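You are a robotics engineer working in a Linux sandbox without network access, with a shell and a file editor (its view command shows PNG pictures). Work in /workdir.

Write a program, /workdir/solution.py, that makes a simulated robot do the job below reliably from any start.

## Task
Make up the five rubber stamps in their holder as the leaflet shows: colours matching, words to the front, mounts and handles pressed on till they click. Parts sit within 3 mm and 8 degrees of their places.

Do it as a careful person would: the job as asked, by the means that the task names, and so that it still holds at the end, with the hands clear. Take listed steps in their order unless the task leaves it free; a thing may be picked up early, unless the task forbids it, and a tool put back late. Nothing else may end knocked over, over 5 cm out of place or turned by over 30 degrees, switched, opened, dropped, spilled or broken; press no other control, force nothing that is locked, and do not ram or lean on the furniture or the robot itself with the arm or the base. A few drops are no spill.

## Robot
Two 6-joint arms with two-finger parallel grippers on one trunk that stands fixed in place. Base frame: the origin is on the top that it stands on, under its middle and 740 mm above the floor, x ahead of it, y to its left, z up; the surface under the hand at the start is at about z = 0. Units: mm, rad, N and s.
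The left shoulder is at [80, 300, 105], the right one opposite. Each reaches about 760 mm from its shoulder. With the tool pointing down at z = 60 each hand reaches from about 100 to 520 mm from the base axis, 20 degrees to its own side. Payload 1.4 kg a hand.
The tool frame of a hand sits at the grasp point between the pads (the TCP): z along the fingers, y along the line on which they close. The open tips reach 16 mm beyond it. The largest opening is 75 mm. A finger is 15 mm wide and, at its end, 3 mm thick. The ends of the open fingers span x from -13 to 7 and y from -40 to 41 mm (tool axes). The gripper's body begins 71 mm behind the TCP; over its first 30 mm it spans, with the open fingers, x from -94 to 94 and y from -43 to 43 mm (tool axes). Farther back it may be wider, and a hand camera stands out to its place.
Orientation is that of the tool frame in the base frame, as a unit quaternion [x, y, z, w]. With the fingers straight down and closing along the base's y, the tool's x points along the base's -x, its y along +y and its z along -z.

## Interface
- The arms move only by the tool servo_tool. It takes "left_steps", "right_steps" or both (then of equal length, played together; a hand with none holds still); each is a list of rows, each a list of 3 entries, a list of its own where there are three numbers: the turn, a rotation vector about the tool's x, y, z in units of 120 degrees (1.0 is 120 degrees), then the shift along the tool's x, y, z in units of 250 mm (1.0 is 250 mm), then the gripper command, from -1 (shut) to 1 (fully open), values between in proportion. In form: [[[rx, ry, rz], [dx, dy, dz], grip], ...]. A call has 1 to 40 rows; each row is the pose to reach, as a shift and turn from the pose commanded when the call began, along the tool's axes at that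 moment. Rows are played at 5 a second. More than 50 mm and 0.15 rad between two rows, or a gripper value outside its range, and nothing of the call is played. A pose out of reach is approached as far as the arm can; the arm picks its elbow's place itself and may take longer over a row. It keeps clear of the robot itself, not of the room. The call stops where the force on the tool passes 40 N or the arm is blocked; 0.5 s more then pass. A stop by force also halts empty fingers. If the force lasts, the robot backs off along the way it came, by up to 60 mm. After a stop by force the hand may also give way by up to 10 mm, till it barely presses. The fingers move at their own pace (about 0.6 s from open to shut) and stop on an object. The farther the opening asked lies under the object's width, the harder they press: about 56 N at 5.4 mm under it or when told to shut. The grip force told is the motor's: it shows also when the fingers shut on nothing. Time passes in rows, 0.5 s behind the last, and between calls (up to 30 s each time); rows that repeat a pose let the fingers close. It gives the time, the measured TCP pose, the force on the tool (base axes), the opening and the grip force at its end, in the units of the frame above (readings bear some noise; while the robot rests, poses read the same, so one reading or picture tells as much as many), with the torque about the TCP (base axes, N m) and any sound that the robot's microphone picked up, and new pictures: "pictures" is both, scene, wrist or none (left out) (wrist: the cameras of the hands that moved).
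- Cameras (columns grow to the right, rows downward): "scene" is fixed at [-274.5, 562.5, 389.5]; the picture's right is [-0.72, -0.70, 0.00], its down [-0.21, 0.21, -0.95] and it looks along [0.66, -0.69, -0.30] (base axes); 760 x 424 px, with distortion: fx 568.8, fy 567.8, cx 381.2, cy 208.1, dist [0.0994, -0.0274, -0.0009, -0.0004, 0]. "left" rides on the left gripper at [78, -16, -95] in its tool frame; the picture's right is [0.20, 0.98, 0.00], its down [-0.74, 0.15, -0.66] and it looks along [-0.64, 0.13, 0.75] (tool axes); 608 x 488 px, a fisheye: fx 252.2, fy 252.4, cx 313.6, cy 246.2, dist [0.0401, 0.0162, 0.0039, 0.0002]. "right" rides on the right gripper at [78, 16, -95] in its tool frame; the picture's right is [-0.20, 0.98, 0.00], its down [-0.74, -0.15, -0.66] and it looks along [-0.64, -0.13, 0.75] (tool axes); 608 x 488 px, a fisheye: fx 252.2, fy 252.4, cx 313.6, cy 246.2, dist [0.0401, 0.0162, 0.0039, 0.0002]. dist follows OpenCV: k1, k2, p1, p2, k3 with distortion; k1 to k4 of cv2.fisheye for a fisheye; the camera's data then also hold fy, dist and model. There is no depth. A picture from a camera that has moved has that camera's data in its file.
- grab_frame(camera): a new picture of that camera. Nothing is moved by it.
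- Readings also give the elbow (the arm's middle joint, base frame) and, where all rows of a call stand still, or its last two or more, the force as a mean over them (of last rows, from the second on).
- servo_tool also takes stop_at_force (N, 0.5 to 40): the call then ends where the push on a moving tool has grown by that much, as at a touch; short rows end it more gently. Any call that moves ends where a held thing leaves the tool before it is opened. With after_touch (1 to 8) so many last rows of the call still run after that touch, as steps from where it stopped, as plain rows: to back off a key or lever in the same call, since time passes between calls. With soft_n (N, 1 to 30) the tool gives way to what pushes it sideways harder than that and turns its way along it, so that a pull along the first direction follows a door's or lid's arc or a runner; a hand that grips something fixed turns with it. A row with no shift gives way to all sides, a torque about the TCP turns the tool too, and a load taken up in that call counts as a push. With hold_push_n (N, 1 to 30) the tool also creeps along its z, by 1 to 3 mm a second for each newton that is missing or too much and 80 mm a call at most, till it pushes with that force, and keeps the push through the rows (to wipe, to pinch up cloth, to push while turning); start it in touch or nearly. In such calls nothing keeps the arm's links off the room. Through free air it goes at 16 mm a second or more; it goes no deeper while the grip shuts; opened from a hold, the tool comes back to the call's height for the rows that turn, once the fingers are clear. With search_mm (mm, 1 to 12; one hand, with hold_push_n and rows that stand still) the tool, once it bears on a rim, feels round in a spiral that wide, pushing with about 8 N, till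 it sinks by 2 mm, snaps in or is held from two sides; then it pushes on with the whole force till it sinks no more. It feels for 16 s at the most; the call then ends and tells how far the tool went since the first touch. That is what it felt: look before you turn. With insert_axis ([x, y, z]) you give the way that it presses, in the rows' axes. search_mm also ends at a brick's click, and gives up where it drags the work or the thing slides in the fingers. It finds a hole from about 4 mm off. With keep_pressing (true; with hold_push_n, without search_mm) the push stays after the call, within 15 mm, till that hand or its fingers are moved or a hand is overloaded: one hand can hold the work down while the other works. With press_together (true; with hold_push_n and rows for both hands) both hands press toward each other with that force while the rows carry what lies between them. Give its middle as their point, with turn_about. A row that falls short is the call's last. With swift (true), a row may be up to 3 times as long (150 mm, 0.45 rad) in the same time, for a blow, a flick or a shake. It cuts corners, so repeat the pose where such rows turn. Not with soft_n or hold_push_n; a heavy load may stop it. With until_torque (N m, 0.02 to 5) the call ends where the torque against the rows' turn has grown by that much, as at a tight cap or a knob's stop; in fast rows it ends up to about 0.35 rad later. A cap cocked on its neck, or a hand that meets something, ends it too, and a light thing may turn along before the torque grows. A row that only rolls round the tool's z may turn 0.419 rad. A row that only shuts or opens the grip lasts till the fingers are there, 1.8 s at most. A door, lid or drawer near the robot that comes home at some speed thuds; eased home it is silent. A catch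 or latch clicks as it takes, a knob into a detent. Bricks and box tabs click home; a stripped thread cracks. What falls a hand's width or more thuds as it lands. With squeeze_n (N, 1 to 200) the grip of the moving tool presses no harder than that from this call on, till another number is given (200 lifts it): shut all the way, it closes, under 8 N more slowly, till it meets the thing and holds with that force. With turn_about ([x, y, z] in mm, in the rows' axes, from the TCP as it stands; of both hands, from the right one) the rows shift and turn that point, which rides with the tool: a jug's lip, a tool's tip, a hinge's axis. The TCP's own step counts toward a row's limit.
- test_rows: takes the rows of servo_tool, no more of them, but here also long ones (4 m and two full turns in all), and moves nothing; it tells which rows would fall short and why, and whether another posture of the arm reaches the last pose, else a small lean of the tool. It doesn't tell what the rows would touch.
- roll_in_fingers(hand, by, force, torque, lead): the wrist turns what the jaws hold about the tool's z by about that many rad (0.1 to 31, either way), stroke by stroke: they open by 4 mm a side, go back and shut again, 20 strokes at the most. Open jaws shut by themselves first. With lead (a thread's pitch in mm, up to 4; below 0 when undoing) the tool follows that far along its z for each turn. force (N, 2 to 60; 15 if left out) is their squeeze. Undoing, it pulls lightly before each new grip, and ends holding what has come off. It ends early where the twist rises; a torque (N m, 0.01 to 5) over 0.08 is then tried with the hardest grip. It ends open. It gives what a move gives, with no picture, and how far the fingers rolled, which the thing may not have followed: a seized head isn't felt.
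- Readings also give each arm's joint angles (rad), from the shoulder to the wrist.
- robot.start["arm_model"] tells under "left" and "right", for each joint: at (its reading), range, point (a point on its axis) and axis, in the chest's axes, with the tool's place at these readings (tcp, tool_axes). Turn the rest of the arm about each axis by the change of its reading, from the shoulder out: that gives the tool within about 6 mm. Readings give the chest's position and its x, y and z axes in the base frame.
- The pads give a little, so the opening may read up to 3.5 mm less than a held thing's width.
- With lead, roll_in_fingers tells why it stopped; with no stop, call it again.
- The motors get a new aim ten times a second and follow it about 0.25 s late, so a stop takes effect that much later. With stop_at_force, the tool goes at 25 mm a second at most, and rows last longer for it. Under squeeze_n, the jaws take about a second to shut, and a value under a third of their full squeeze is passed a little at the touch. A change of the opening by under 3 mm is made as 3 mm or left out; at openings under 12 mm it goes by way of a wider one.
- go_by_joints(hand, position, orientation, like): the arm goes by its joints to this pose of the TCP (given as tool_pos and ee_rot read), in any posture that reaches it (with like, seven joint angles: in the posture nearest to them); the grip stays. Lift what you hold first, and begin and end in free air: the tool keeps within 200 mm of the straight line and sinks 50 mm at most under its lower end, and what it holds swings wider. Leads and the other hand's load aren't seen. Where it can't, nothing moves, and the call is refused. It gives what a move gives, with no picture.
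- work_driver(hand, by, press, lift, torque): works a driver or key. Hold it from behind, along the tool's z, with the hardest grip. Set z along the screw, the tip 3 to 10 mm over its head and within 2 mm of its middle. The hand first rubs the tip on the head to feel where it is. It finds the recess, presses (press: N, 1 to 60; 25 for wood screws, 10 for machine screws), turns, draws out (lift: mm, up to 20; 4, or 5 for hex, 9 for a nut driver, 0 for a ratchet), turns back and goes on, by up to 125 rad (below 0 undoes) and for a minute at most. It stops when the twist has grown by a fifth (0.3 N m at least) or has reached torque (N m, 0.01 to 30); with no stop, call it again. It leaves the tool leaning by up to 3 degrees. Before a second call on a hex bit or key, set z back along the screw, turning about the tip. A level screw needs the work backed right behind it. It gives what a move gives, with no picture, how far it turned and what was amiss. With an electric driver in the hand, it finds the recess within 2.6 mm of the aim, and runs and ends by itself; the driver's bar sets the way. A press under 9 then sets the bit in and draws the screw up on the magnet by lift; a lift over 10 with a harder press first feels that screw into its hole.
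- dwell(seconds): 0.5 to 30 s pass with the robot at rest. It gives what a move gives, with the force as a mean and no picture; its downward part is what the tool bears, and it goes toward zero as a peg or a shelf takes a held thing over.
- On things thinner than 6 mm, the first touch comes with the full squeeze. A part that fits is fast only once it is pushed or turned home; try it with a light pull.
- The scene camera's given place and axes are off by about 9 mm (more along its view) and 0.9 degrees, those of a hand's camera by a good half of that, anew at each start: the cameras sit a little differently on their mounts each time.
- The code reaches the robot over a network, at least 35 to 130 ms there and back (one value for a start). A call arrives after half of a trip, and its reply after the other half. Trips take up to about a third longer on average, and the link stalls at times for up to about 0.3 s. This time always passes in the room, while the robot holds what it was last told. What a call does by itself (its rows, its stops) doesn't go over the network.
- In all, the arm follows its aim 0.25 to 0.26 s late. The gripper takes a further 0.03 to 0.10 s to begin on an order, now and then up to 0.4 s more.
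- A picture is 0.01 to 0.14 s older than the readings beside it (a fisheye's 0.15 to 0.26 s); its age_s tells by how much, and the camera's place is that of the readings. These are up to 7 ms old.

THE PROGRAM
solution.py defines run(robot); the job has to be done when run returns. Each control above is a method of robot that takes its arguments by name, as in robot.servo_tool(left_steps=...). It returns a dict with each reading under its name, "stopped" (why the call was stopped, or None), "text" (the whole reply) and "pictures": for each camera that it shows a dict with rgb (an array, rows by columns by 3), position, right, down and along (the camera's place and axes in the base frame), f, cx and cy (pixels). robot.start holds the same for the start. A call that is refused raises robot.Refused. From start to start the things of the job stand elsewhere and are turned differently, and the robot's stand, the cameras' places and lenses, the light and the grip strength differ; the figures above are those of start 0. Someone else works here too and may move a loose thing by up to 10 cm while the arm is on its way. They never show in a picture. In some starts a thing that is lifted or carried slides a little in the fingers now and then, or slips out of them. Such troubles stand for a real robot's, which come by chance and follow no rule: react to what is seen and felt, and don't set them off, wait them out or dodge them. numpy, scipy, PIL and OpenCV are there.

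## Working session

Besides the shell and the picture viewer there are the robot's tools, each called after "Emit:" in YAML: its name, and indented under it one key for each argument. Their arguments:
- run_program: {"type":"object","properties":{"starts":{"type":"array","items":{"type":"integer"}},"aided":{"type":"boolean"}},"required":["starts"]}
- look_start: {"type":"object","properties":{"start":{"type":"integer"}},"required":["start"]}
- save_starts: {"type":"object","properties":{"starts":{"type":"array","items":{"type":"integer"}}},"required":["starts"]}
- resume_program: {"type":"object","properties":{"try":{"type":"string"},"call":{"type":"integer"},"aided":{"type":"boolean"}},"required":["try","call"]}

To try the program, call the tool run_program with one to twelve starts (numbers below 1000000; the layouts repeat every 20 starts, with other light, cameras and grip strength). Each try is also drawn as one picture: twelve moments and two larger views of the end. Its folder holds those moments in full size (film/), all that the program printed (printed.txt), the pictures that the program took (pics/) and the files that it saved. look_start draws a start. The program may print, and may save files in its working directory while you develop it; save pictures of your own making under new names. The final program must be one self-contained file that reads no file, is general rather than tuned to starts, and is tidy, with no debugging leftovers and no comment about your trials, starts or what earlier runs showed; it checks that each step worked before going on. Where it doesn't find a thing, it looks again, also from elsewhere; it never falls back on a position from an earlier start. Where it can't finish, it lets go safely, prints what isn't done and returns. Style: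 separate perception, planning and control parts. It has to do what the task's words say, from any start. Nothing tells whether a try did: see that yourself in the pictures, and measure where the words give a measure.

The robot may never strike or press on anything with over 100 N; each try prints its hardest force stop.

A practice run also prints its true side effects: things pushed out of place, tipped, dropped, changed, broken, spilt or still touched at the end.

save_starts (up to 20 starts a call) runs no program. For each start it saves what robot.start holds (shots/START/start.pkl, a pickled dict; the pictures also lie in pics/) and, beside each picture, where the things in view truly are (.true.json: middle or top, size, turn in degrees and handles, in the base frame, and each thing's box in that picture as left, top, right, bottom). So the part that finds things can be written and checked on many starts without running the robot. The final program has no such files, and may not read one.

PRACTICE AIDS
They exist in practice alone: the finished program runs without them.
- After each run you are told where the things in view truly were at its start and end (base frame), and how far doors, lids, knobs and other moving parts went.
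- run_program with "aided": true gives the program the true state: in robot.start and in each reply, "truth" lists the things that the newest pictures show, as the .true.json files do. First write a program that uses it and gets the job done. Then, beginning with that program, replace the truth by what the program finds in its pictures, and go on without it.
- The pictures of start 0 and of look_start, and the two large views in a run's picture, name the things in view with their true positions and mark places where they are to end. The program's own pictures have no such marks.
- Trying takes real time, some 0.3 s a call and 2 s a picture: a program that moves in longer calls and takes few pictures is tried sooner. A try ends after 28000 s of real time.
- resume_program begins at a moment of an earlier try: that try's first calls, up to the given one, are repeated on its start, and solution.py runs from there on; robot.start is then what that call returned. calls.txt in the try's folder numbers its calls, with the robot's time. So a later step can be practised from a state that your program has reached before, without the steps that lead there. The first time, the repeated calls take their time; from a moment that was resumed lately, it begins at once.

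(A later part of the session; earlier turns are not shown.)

```bash
cd /workdir; cat src/c_kinematics.py src/d_world.py
```

```text
# ======================================================================================
# Kinematics
# ======================================================================================

SIDES = ('left', 'right')
ARM_BASE = {'left': np.array([60.0, 300, 105]), 'right': np.array([60.0, -300, 105])}
JOINT_AXES = (Z, Y, Y, Y, -X, -Z)
JOINT_ZEROS = np.array([0, 0, 90, 90, 90, 0]) * DEG
LINKS = np.array([(0, 0, 0), (20, 0, 0), (0, 0, 264), (245, 0, 60), (0, 0, -74), (0, 0, 0)], float)
JOINT_LOW = np.array([-2.58, -1.535, 0.035, -1.535, 0.035, -2.059])
JOINT_HIGH = np.array([2.58, 2.059, 3.054, 1.535, 3.106, 2.059])
JOINT_STIFFNESS = np.array([80.0, 80, 80, 11, 10, 10])
LINK_WEIGHTS = np.array([13.7, 9.8, 4.4, 3.9, 6.9])
LINK_CENTRES = ((0, 0, 132), (120, 0, 50), (10, 0, -50), (0, 0, -10), (-10, 0, -70))
FLANGE_TO_TOOL = shift(-44, 0, -166.3) @ DOWN
MAX_OPENING = 75.0


def link_frames(side, joints):
    """The frame behind each joint, then that of the tool."""
    frames, frame = [], shift(*ARM_BASE[side])
    for i, (link, axis) in enumerate(zip(LINKS, JOINT_AXES)):
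        frame = frame @ shift(*link) @ turn(axis, joints[..., i] - JOINT_ZEROS[i])
        frames.append(frame)
    return frames + [frame @ FLANGE_TO_TOOL]


def forward(side, joints):
    return link_frames(side, joints)[-1]


def inverse(side, pose):
    """Joint angles for tool poses, elbow up; NaN where the arm is too short."""
    flange = pose @ inv(FLANGE_TO_TOOL)
    x, y, z = np.moveaxis(flange[..., :3, 3] - ARM_BASE[side], -1, 0)
    bearing = np.arctan2(y, x)
    wrist = turn(Z, -bearing) @ flange
    pitch = np.arctan2(wrist[..., 0, 2], wrist[..., 2, 2])
    sideways = -np.arcsin(np.clip(wrist[..., 1, 2], -1, 1))
    roll = np.arctan2(wrist[..., 1, 0], wrist[..., 1, 1])
    out = np.hypot(x, y) - LINKS[1, 0] - LINKS[4, 2] * np.sin(pitch)
    up = z - LINKS[4, 2] * np.cos(pitch)
    upper, fore, span = norm(LINKS[2]), norm(LINKS[3]), np.hypot(out, up)
    with np.errstate(invalid='ignore'):
        rise = np.arctan2(up, out) + np.arccos((upper ** 2 + span ** 2 - fore ** 2) / (2 * upper * span))
    shoulder = np.pi / 2 - rise
    forearm = np.arctan2(LINKS[3, 2], LINKS[3, 0]) - np.arctan2(up - upper * np.sin(rise), out - upper * np.cos(rise))
    return np.stack([bearing, shoulder, forearm - shoulder, pitch - forearm, -sideways, -roll], -1) + JOINT_ZEROS


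def joint_room(joints):
    """How far the joints are from their nearest limit, counting a stretched elbow as one."""
    room = np.minimum(joints - JOINT_LOW, JOINT_HIGH - joints).min(-1)
    return np.nan_to_num(np.minimum(room, joints[..., 2] - 0.45), nan=-1.0)


def load_torques(frames, points):
    """The torque on each joint, in N m, for each N that pulls each of the points down."""
    origins = np.stack([frame[..., :3, 3] for frame in frames[:6]], -2)
    axes = np.stack([frame[..., :3, :3] @ axis for frame, axis in zip(frames, JOINT_AXES)], -2)
    levers = (points[..., :, None, :] - origins[..., None, :, :]) / 1000
    return levers[..., 0] * axes[..., None, :, 1] - levers[..., 1] * axes[..., None, :, 0]


def give_under_load(frames, point):
    """How far each joint has to be aimed beyond its place for each N that the arm presses down with at a point."""
    return load_torques(frames, point[None])[0] / JOINT_STIFFNESS


def gravity_torques(side, joints):
    """Rough load on each joint in N m, for the sag of the arm."""
    frames = link_frames(side, joints)
    centres = np.stack([frame[..., :3, :3] @ centre + frame[..., :3, 3] for frame, centre in zip(frames[1:], LINK_CENTRES)], -2)
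    return LINK_WEIGHTS @ np.tril(load_torques(frames, centres), 1)


@lru_cache(maxsize=2)
def camera_mount(side):
    """Nominal pose of a wrist camera in the tool's frame."""
    axes = np.array([(-0.2026, -0.7387, -0.6429), (0.9793, -0.1528, -0.133), (0, -0.6565, 0.7543)])
    mount = make_pose(Rotation.from_matrix(axes).as_matrix(), (78, 16.2, -95))
    return mount if side == 'right' else np.diag([1, -1, 1, 1]) @ mount @ np.diag([-1, 1, 1, 1])


# ======================================================================================
# Perception: the filter over arms, cameras and things
# ======================================================================================

ON_TABLE = spread((30, 30, 0.1), (0.1, 0.1, 15))
MODEL_ERROR = spread(0.15, 0.1)


class Frame(namedtuple('Frame', 'pose jacobian')):
    """A pose, and how it moves along its own axes with each number of the filter's state."""

    def then(self, step):
        return Frame(self.pose @ step, adjoint(inv(step)) @ self.jacobian)

    def seen_from(self, other):
        pose = inv(other.pose) @ self.pose
        return Frame(pose, self.jacobian - adjoint(inv(pose)) @ other.jacobian)


class Thing:
    """A thing in the room. Its parent is None for the table, the side of a hand, or another thing."""

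    def __init__(self, kind, colour, shape):
        self.kind, self.colour, self.shape = kind, colour, shape
        self.name = f'{colour} {kind}' if colour else kind
        self.parent, self.anchor = None, None
        self.sure = self.tumbled = False
        self.refuted = ()

    @property
    def known(self):
        return self.anchor is not None and (not isinstance(self.parent, Thing) or self.parent.known)


class World:
    """Extended Kalman filter over the errors of the arms and cameras and the poses of the things."""

    ARM_ERRORS = {
        'base': spread((25, 15, 8), 0.15),
        'joints': np.diag(np.array([0.6, 0.6, 0.7, 3.2, 2.0, 2.2]) * DEG) ** 2,
        'sag': np.diag(np.array([0, 0.04, 0.06, 0.3, 0.3, 0.3]) * DEG) ** 2,
        'play': np.diag(np.array([0.14, 0.08, 0.08, 0.12, 0.12, 0.12]) * DEG) ** 2,
        'tool': spread((0.5, 0.5, 1.5), 0.1),
        'camera': spread((3, 3, 6), 0.4),
    }
    TOOL_OFFSET = shift(z=-3.0)

    def __init__(self, things, start_joints):
        self.things = things
        keys = [(side, name) for side in SIDES for name in self.ARM_ERRORS] + things
        self.block = {key: slice(6 * i, 6 * i + 6) for i, key in enumerate(keys)}
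        self.state = np.zeros(6 * len(keys))
        self.covariance = np.zeros((len(self.state),) * 2)
        self.joints = {}
        self.barred = {side: [] for side in SIDES}
        for side in SIDES:
            for name, covariance in self.ARM_ERRORS.items():
                self.loosen((side, name), covariance)
            # However the hand is truly turned, its fingertips are near to where they are read.
            self.set_joints(side, start_joints[side])
            self.correct(lambda: self.frame(side), self.pose(side), np.eye(3, 6) / 2.0, np.zeros(3))

    def error(self, key):
        return self.state[self.block[key]]

    def loosen(self, key, covariance):
        self.covariance[self.block[key], self.block[key]] += covariance

    def set_joints(self, side, joints):
        """Take new readings. The farther an arm has moved, the less is known of its play."""
        travel = np.abs(joints - self.joints.get(side, joints)).max()
        kept, block = np.exp(-travel / 0.06), self.block[side, 'play']
        self.state[block] *= kept
        self.covariance[block] *= kept
        self.covariance[:, block] *= kept
        self.loosen((side, 'play'), self.ARM_ERRORS['play'] * (1 - kept ** 2))
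        self.loosen((side, 'joints'), self.ARM_ERRORS['play'] * 0.05 * min(travel, 1))
        self.joints[side] = joints

    # ---- frames ----

    def varied(self, frame, key):
        frame = frame.then(from_twist(self.error(key)))
        frame.jacobian[:, self.block[key]] += np.eye(6)
        return frame

    def true_joints(self, side, joints):
        return (joints + self.error((side, 'joints')) + self.error((side, 'play'))
                + self.error((side, 'sag')) * gravity_torques(side, joints))

    def base_error(self, side):
        return shift(*ARM_BASE[side]) @ from_twist(self.error((side, 'base'))) @ shift(*-ARM_BASE[side])

    def frame(self, of):
        """The frame of the table (None), of a hand (its side) or of a thing."""
        if of is None:
            return Frame(np.eye(4), np.zeros((6, len(self.state))))
        if of not in SIDES:
            return self.varied(self.frame(of.parent).then(of.anchor), of)
        return self.hand_frame(of, np.concatenate([self.joints[of], *(self.error((of, name)) for name in self.ARM_ERRORS)]).tobytes())

    @lru_cache(maxsize=64)
    def hand_frame(self, side, _cache_key):
        frame = self.varied(self.frame(None).then(shift(*ARM_BASE[side])), (side, 'base'))
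        angles, torques = self.true_joints(side, self.joints[side]) - JOINT_ZEROS, gravity_torques(side, self.joints[side])
        for i, (link, axis) in enumerate(zip(LINKS, JOINT_AXES)):
            frame = frame.then(shift(*link) @ turn(axis, angles[i]))
            for name, gain in (('joints', 1), ('play', 1), ('sag', torques[i])):
                frame.jacobian[3:, self.block[side, name].start + i] += axis * gain
        return self.varied(frame.then(FLANGE_TO_TOOL @ self.TOOL_OFFSET), (side, 'tool'))

    def camera_frame(self, side):
        return self.varied(self.frame(side).then(camera_mount(side)), (side, 'camera'))

    def pose(self, of):
        return self.pose(of.parent) @ self.local_pose(of) if isinstance(of, Thing) else self.frame(of).pose

    def local_pose(self, thing):
        """The pose of a thing in its parent's frame."""
        return thing.anchor @ from_twist(self.error(thing))

    def local_pose_in(self, thing, other):
        return inv(self.pose(other)) @ self.pose(thing)

    def middle(self, thing):
        return transform(self.pose(thing), centre_of(thing.shape))

    def with_riders(self, thing):
        """A thing and all that stands on it."""
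        return [thing] + [rider for other in self.things if other.known and other.parent is thing for rider in self.with_riders(other)]

    def free_holes(self):
        """The poses in the rack at which no handle is known to stand."""
        rack = self.things[1]
        taken = np.array([handle.anchor[0, 3] for handle in self.with_riders(rack)[1:]])
        return [hole for hole in RACK_HOLES if rack.known and (np.abs(taken - hole[0, 3]) > 1).all()]

    def mount(self, side):
        return camera_mount(side) @ from_twist(self.error((side, 'camera')))

    def uncertainty(self, frame):
        return frame.jacobian @ self.covariance @ frame.jacobian.T

    def true_frames(self, side, joints):
        """Where the links and the tool truly are at these readings."""
        frames = [self.base_error(side) @ frame for frame in link_frames(side, self.true_joints(side, joints))]
        return frames[:-1] + [frames[-1] @ self.TOOL_OFFSET @ from_twist(self.error((side, 'tool')))]

    def joints_for(self, side, pose):
        """The readings at which the tool truly has this pose."""
        tool = self.TOOL_OFFSET @ from_twist(self.error((side, 'tool')))
        true = inverse(side, inv(self.base_error(side)) @ pose @ inv(tool))
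        return true - (self.true_joints(side, true) - true)

    def boxes(self, leave_out=()):
        poses = {thing: self.pose(thing) for thing in self.things if thing.known and thing not in leave_out}
        return [(pose @ box, half) for thing, pose in poses.items() for box, half in thing.shape.boxes]

    # ---- changes ----

    def save(self):
        return self.state.copy(), self.covariance.copy(), dict(self.joints), [dict(vars(thing)) for thing in self.things]

    def restore(self, saved):
        self.state, self.covariance, self.joints = (value.copy() for value in saved[:3])
        for thing, fields in zip(self.things, saved[3]):
            vars(thing).update(fields)

    def put(self, thing, parent, pose, covariance):
        """Start afresh on a thing; pose and covariance are in the parent's axes."""
        block = self.block[thing]
        thing.parent, thing.anchor = parent, pose
        self.state[block] = self.covariance[block] = self.covariance[:, block] = 0
        self.loosen(thing, in_own_axes(pose, covariance))

    def forget(self, thing):
        """Drop what is known of a thing's place; what stands on it keeps its place on it."""
        thing.parent, thing.anchor, thing.sure = None, None, False

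    def hand_over(self, thing, parent):
        """Leave a thing where it is, but let it ride with another parent from now on."""
        relative, block = self.frame(thing).seen_from(self.frame(parent)), self.block[thing]
        thing.parent, thing.anchor = parent, relative.pose
        self.state[block] = 0
        self.covariance[block] = relative.jacobian @ self.covariance
        self.covariance[:, block] = self.covariance @ relative.jacobian.T

    def unsettle(self, thing, covariance):
        """Allow that a thing has moved by so much along its parent's axes."""
        self.loosen(thing, in_own_axes(self.local_pose(thing), covariance))

    def correct(self, predict, pose, rows, values, limit=np.inf):
        """Take in that `rows` times the twist from `pose` to the frame `predict()` equals `values`.

        Nothing changes if that is more surprising than `limit`; returns whether it was taken in.
        """
        before = self.state.copy()
        noise = np.eye(len(rows)) + rows @ MODEL_ERROR @ rows.T
        for _ in range(3):
            frame = predict()
            jacobian = rows @ frame.jacobian
            innovation = values - rows @ to_twist(inv(pose) @ frame.pose) + jacobian @ (self.state - before)
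            weight = inv(jacobian @ self.covariance @ jacobian.T + noise)
            gain = self.covariance @ jacobian.T @ weight
            self.state = before + gain @ innovation
        if innovation @ weight @ innovation > limit:
            self.state = before
            return False
        self.covariance -= gain @ (jacobian @ self.covariance)
        self.covariance = (self.covariance + self.covariance.T) / 2
        return True
```

```bash
cd /workdir; cat src/e_vision.py
```

```text
# ======================================================================================
# Perception: fitting a shape to a picture
# ======================================================================================

COLOUR_AXES = np.array([(1, -1, 0), (0, -1, 1), (1 / 3, 1 / 3, 1 / 3)], np.float32).T
COLOUR_LOW, COLOUR_STEP = np.array([-1.1, -1.4, -1.6]), np.array([0.016, 0.02, 0.15])
COLOUR_CELLS = np.array([145, 120, 18])
SWELLING = 0.4
WORK_CENTRE = np.array([320.0, -150, 0])

Fit = namedtuple('Fit', 'pose rows values matched seen')


class Picture:
    """A fisheye picture from a wrist camera."""

    def __init__(self, data):
        self.focal, self.centre = np.array([data['f'], data['fy']]), np.array([data['cx'], data['cy']])
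        self.distortion = np.r_[np.array(data['dist'])[::-1], 1]
        axes = np.array([data['right'], data['down'], data['along']]).T
        self.read_pose = make_pose(Rotation.from_matrix(axes).as_matrix(), data['position'])
        self.rgb = cv2.GaussianBlur(data['rgb'].astype(np.float32), (0, 0), 0.6)
        rows, columns = np.indices(self.rgb.shape[:2])
        self.coarse_rays = self.ray(np.dstack([columns, rows])[4::8, 4::8])
        self.lens = (np.hypot(columns - self.centre[0], rows - self.centre[1]) < 293) & (rows > 2) & (rows < 370)
        self.usable = self.lens.astype(np.float32)

    def project(self, points):
        x, y, z = np.moveaxis(points, -1, 0)
        radius = np.sqrt(x * x + y * y) + 1e-9
        angle = np.arctan2(radius, z)
        scale = angle * np.polyval(self.distortion, angle * angle) / radius
        return np.stack([x * scale * self.focal[0] + self.centre[0], y * scale * self.focal[1] + self.centre[1]], -1)

    def ray(self, pixels):
        plane = (pixels - self.centre) / self.focal
        angles = np.linspace(0, 1.6, 400)
        angle = np.interp(norm(plane, axis=-1), angles * np.polyval(self.distortion, angles ** 2), angles)
        return np.concatenate([unit(plane) * np.sin(angle)[..., None], np.cos(angle)[..., None]], -1)

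    def mask_fingers(self, mount, opening):
        """Mark what the fingers cover as not usable."""
        covered = np.zeros(self.lens.shape, np.uint8)
        root = [(7.25, 0, -46), (-53.5, 20, -46)]
        pieces = (np.r_[FINGER_OUTLINE[:5], [(-22, 7.5, -12)]],
                  np.r_[FINGER_OUTLINE[[0, 4, 5]], root, [(7.25, 0, -12)]],
                  np.r_[FINGER_OUTLINE[[0, 5]], root, [(7.25, 27, -60), (7.25, 22, -75), (-70, 0, -75), (7.25, 0, -75)]])
        for sign in (-1, 1):
            for piece in pieces:
                corners = transform(inv(mount), (piece + Y * opening / 2) * (1, sign, 1))
                share = np.linspace(0, 1, 6)[:, None, None, None]
                pixels = self.project(corners[:, None] * share + corners * (1 - share)).reshape(-1, 2)
                cv2.fillConvexPoly(covered, cv2.convexHull(np.round(pixels).astype(np.int32)), 1)
        covered = cv2.dilate(covered, np.ones((5, 5), np.uint8))
        self.usable = (self.lens & (covered == 0)).astype(np.float32)

    def relate_to_table(self, camera, boxes):
        """Express every pixel's colour against that of the bare table round it, whatever the light."""
        size = self.rgb.shape[1::-1]
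        colour = np.log(self.rgb + 6) @ COLOUR_AXES
        coarse = cv2.resize(colour, None, fx=1 / 8, fy=1 / 8, interpolation=cv2.INTER_AREA)
        eye, rays = camera[:3, 3], self.coarse_rays @ camera[:3, :3].T
        spots = eye + rays * (eye[2] / np.maximum(-rays[..., 2:], 1e-3))
        bare = cv2.erode(self.usable, np.ones((9, 9)))[4::8, 4::8] > 0
        bare &= (norm(spots - WORK_CENTRE, axis=-1) < 800) & ~boxes.hide(eye, spots.reshape(-1, 3)).reshape(bare.shape)
        likely = bare * np.exp(-(norm(spots - WORK_CENTRE, axis=-1) / 500) ** 4) / (1 + np.exp((coarse[..., 1] + 0.1) / 0.04))
        table = np.array([np.quantile(channel.ravel(), 0.5, weights=likely.ravel() + 1e-9, method='inverted_cdf')
                          for channel in np.moveaxis(coarse, -1, 0)])
        for tolerance, width in (((0.06, 0.12, 0.8), 5.0), ((0.04, 0.07, 0.35), 2.5)):
            weight = (bare * np.exp(-0.5 * (((coarse - table) / tolerance) ** 2).sum(-1)))[..., None]
            total = cv2.GaussianBlur(np.dstack([(coarse - table) * weight, weight]), (0, 0), width)
            table = table + total[..., :3] / (total[..., 3:] + 0.02)
        self.colour = (colour - cv2.resize(table, size, interpolation=cv2.INTER_LINEAR)).astype(np.float32)
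        self.unclaimed = self.usable.copy()

    def claim(self, shape, pose):
        """Keep the pixels that a known thing accounts for out of the search for others."""
        pixels = self.project(transform(pose, shape.patches.point))
        inside = np.zeros(self.lens.shape, np.uint8)
        for part in np.array_split(pixels[np.argsort(shape.patches.point[:, 0])], 1 + int(np.ptp(shape.patches.point[:, 0]) / 90)):
            cv2.fillConvexPoly(inside, cv2.convexHull(np.round(part).astype(np.int32)), 1)
        rows, columns = np.nonzero(cv2.dilate(inside, np.ones((9, 9), np.uint8)))
        own = evidence(self.colour[rows, columns][:, None], np.unique(shape.patches.material)).max(1) > -0.6
        self.unclaimed[rows[own], columns[own]] = 0

    @lru_cache(maxsize=4)
    def softened(self, width):
        return np.log(cv2.GaussianBlur(self.rgb, (0, 0), width) + 10)


def sample(image, pixels, interpolation=cv2.INTER_LINEAR):
    """Values of an image at pixels of any array shape; zero outside."""
    count = pixels.size // 2
    sheet = np.zeros((count // 256 + 1, 256, 2), np.float32)
    sheet.reshape(-1, 2)[:count] = pixels.reshape(-1, 2)
    values = cv2.remap(image, sheet, None, interpolation).reshape((-1,) + image.shape[2:])
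    return values[:count].reshape(pixels.shape[:-1] + image.shape[2:])


@lru_cache(maxsize=1)
def evidence_table():
    grid = COLOUR_LOW + COLOUR_STEP * np.moveaxis(np.indices(COLOUR_CELLS, np.float32), 0, -1)
    suits = []
    for start, end, width, (darkest, brightest) in PALETTE.values():
        offset, line = grid[..., :2] - start, np.subtract(end, start)
        share = np.clip(offset @ line / (line @ line), 0, 1)
        misfit = (norm(offset - share[..., None] * line, axis=-1) / width / (1 + 0.7 * share * (line @ line))) ** 2
        misfit += ((grid[..., 2] - np.clip(grid[..., 2], darkest, brightest)) / 0.2) ** 2
        suits.append((1 + misfit / 4) ** -3)
    suits = np.stack(suits, -1)
    return (2 * suits / np.maximum(suits.max(-1, keepdims=True), 0.1) - 1).astype(np.float32)


def evidence(colours, materials):
    """From 1, where no material suits a colour better than this one, down to -1."""
    cells = np.clip((colours - COLOUR_LOW) / COLOUR_STEP + 0.5, 0, COLOUR_CELLS - 1).astype(int)
    return evidence_table()[cells[..., 0], cells[..., 1], cells[..., 2], materials]


def colour_areas(picture, patches, poses, mask):
    """For each pose in the camera's frame: the area in sight, and how much more of it has the patches' colours than has not."""
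    points = transform(poses, patches.point)
    area = np.maximum(-(unit(points) * (patches.area @ np.swapaxes(poses[:, :3, :3], 1, 2))).sum(-1), 0)
    pixels = picture.project(points)
    agreement = evidence(sample(picture.colour, pixels), patches.material) * sample(mask, pixels)
    return area.sum(1), (area * agreement).sum(1)


def colour_score(picture, patches, poses, mask):
    """The same as a share, from -1 to 1."""
    area, agreeing = colour_areas(picture, patches, poses, mask)
    return agreeing / (area + 1e-9)


def likeness(colours, thing):
    """How much each colour is like the main ones of a thing, from 0 to 1."""
    materials, counts = np.unique(thing.shape.patches.material, return_counts=True)
    own = [MATERIALS.index(thing.colour)] if thing.colour else []
    if thing.kind not in ('die', 'handle'):
        own += list(materials[counts > 0.1 * counts.sum()])
    return np.maximum(evidence(colours[..., None, :], own).max(-1), 0)


def visible_edges(picture, shape, pose, blockers):
    """The edges in sight, with their pixels, half spans, outward normals and plain widths."""
    edges = shape.outline(inv(pose)[:3, 3])
    points = transform(pose, edges.point)
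    pixels = picture.project(points)
    span = picture.project(transform(pose, edges.point + edges.along)) - pixels
    normal = unit(span[:, ::-1] * (1, -1))
    inward = picture.project(transform(pose, edges.point + edges.inward)) - pixels
    plain = (inward * normal).sum(1)
    normal *= -np.sign(plain)[:, None]
    around = pixels[:, None] + np.stack([span, -span, 2 * normal, -2 * normal], 1)
    keep = (np.abs(plain) > 1.0) & (norm(span, axis=1) > 0.4) & (sample(picture.usable, around) > 0.9).all(1)
    keep &= ~blockers.hide(np.zeros(3), points) & ~blockers.hide(np.zeros(3), transform(pose, edges.point + edges.inward))
    return select(edges, keep), pixels[keep], span[keep], normal[keep], np.abs(plain[keep])


def find_steps(picture, pixels, span, normal, plain, reach):
    """How far out along its normal each edge's colour ends, and with what contrast."""
    along = pixels[:, None] + span[:, None] * np.linspace(-0.8, 0.8, 5)[:, None]
    offsets = np.arange(-reach - 2, reach + 2.1, 0.5)
    profile = sample(picture.rgb, along[:, :, None] + normal[:, None, None] * offsets[:, None], cv2.INTER_CUBIC).mean(1)
    depth = np.minimum(plain[:, None], reach + 1.5) * (1.0, 0.8)
    inner = sample(picture.rgb, along[:, :, None] - normal[:, None, None] * depth[:, None, :, None])
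    inner = np.median(inner.reshape(len(pixels), -1, 3), axis=1)
    change = norm(profile - inner[:, None], axis=2) / (norm(profile, axis=2).mean(1, keepdims=True) + 15)
    slope = change[:, 2:] - change[:, :-2]
    first = np.clip(1 - change[:, :-6] / (change[:, 6:] + 1e-6), 0, 1)
    rank = np.sqrt(np.maximum(slope[:, 2:-2], 0)) * first * np.exp(-0.5 * (offsets[3:-3] / reach) ** 2)
    rank *= (slope[:, 2:-2] >= slope[:, 1:-3]) & (slope[:, 2:-2] >= slope[:, 3:-1])
    index, best = np.arange(len(pixels)), rank.argmax(1) + 2
    left, peak, right = (slope[index, best + k] for k in (-1, 0, 1))
    fraction = np.clip(0.5 * (left - right) / np.minimum(left - 2 * peak + right, -1e-6), -0.5, 0.5)
    return offsets[best + 1] + 0.5 * fraction, np.where(rank.max(1) > 0, peak, 0)


def whiten(system, weight, line, bias):
    """Scale equations to unit noise, where all those of one line also share an error of the size `bias`."""
    member = (line == np.unique(line)[:, None]) * weight
    total = member.sum(1, keepdims=True) + 1e-9
    shared = (1 - 1 / np.sqrt(1 + member @ bias[:, None] ** 2)) * (member @ system) / total
    return (system - shared[np.unique(line, return_inverse=True)[1]]) * np.sqrt(weight)[:, None]


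def fit_edges(picture, shape, pose, prior, blockers, reaches=(5, 3, 2, 2)):
    """Refine the pose of a shape in the camera's frame; `prior` is a pose with its covariance.

    Blur and glare make a thing look swollen or shrunk all round; that is fitted too, and then left aside.
    """
    nudges = from_twist(np.eye(6) * 1e-4)
    stiffness = inv(prior[1] + spread(0.01, 0.01))
    for reach in reaches:
        edges, pixels, span, normal, plain = visible_edges(picture, shape, pose, blockers)
        if len(pixels) < 6:
            return None
        offset, contrast = find_steps(picture, pixels, span, normal, plain, reach)
        jacobian = ((picture.project(transform(pose @ nudges, edges.point)) - pixels) * normal).sum(-1).T / 1e-4
        precision = (contrast > 0.012) / (0.4 ** 2 + (0.02 / (contrast + 1e-6)) ** 2)
        pull, residual = to_twist(inv(pose) @ prior[0]), offset
        for scale in (reach / 2, reach / 3, reach / 3, reach / 3):
            weight = precision / (1 + (residual / scale) ** 2) ** 2
            system = whiten(np.c_[np.ones(len(offset)), jacobian, offset], weight, edges.line, 0.25 + 0.6 / plain)
            square = np.linalg.qr(np.r_[np.eye(1, 8) / SWELLING, system], mode='r')
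            rows, values = square[1:7, 1:7], square[1:7, 7]
            step = np.linalg.solve(rows.T @ rows + stiffness, rows.T @ values + stiffness @ pull)
            residual = offset - jacobian @ step - (square[0, 7] - square[0, 1:7] @ step) / square[0, 0]
        pose = pose @ from_twist(step)
    matched = int(((np.abs(residual) < 1.0) & (contrast > 0.02)).sum())
    return Fit(pose, rows, values - rows @ step, matched, len(pixels))


def search_pose(picture, shape, pose, covariance, blockers, mask, samples=250):
    """The likeliest pose within a spread, by colours and edges, through ever narrower sampling."""
    random = np.random.default_rng(0)
    centre, stiffness = pose, inv(covariance + spread(0.01, 0.01))
    for width in (3.0, 2.0, 2.0, 1.2):
        twists = random.multivariate_normal(np.zeros(6), covariance, samples, method='eigh')
        twists[0] = 0
        poses = pose @ from_twist(twists)
        away = to_twist(inv(centre) @ poses)
        score = -0.002 * ((away @ stiffness) * away).sum(1)
        patches = shape.surface(inv(pose)[:3, 3])
        patches = select(patches, ~blockers.hide(np.zeros(3), transform(pose, patches.point)))
        if len(patches.point):
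            score += colour_score(picture, select(patches, slice(None, None, 1 + len(patches.point) // 150)), poses, mask)
        edges, _, _, normal, _ = visible_edges(picture, shape, pose, blockers)
        if len(normal):
            pixels = picture.project(transform(poses, edges.point))
            outer, inner = (sample(picture.softened(width), pixels + normal * width * sign) for sign in (1.2, -1.2))
            contrast = norm(outer - inner, axis=-1)
            score += (contrast / (contrast + 0.15) * sample(picture.usable, pixels)).mean(1)
        best = twists[np.argsort(-score)[:max(12, samples // 25)]]
        pose = pose @ from_twist(best[:4].mean(0))
        covariance = np.cov(best.T) + 0.08 * covariance
    return pose


def word_side(picture, thing, pose):
    """Above zero if the lettering on a die's or mount's top lies at its front, below if at its back."""
    x, y = np.array(FOOTPRINT[thing.colour]) / 2
    grid = np.dstack(np.meshgrid(np.arange(3 - x, x - 3, 0.5), np.linspace(6.5, y - 3, 5), DIE_HEIGHT if thing.kind == 'die' else MOUNT_HEIGHT))
    busy = []
    for sign in (-1, 1):
        pixels = picture.project(transform(pose, grid * (1, sign, 1)))
        shade, clear = sample(picture.colour, pixels)[..., 2], sample(picture.usable, pixels) > 0.9
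        clear = clear[:, 4:] & clear[:, :-4] & (np.abs(grid[:, 2:-2, 0]) > 5)
        busy.append(np.quantile(np.abs(shade[:, 4:] - shade[:, :-4])[clear], 0.6) + 0.01 if clear.mean() > 0.2 else None)
    return 0.0 if None in busy else float(np.log(busy[0] / busy[1]))


def leaflet_score(picture, poses, per_bar):
    """How clearly the bars of the print stand out from the paper above and below them."""
    share = np.linspace(0, 1, per_bar + 2)[1:-1] if per_bar < 5 else np.linspace(0, 1, per_bar)
    points = np.array([[(x0 + (x1 - x0) * s, y0 + (y1 - y0) * s + side * (half + 9), 0) for side in (0, -1, 1)]
                       for x0, y0, x1, y1, half in LEAFLET_BARS for s in share])
    pixels = picture.project(transform(poses @ LEAFLET_SHEET, points.reshape(-1, 3)))
    shade = sample(picture.softened(2.0).mean(-1), pixels).reshape(len(poses), -1, 3)
    clear = sample(picture.usable, pixels).reshape(len(poses), -1, 3).min(-1)
    ridge = np.minimum(shade[..., 1], shade[..., 2]) - shade[..., 0] - 0.5 * np.abs(shade[..., 1] - shade[..., 2])
    return (np.clip(ridge / 0.25, -0.5, 1) * clear).mean(1)
```

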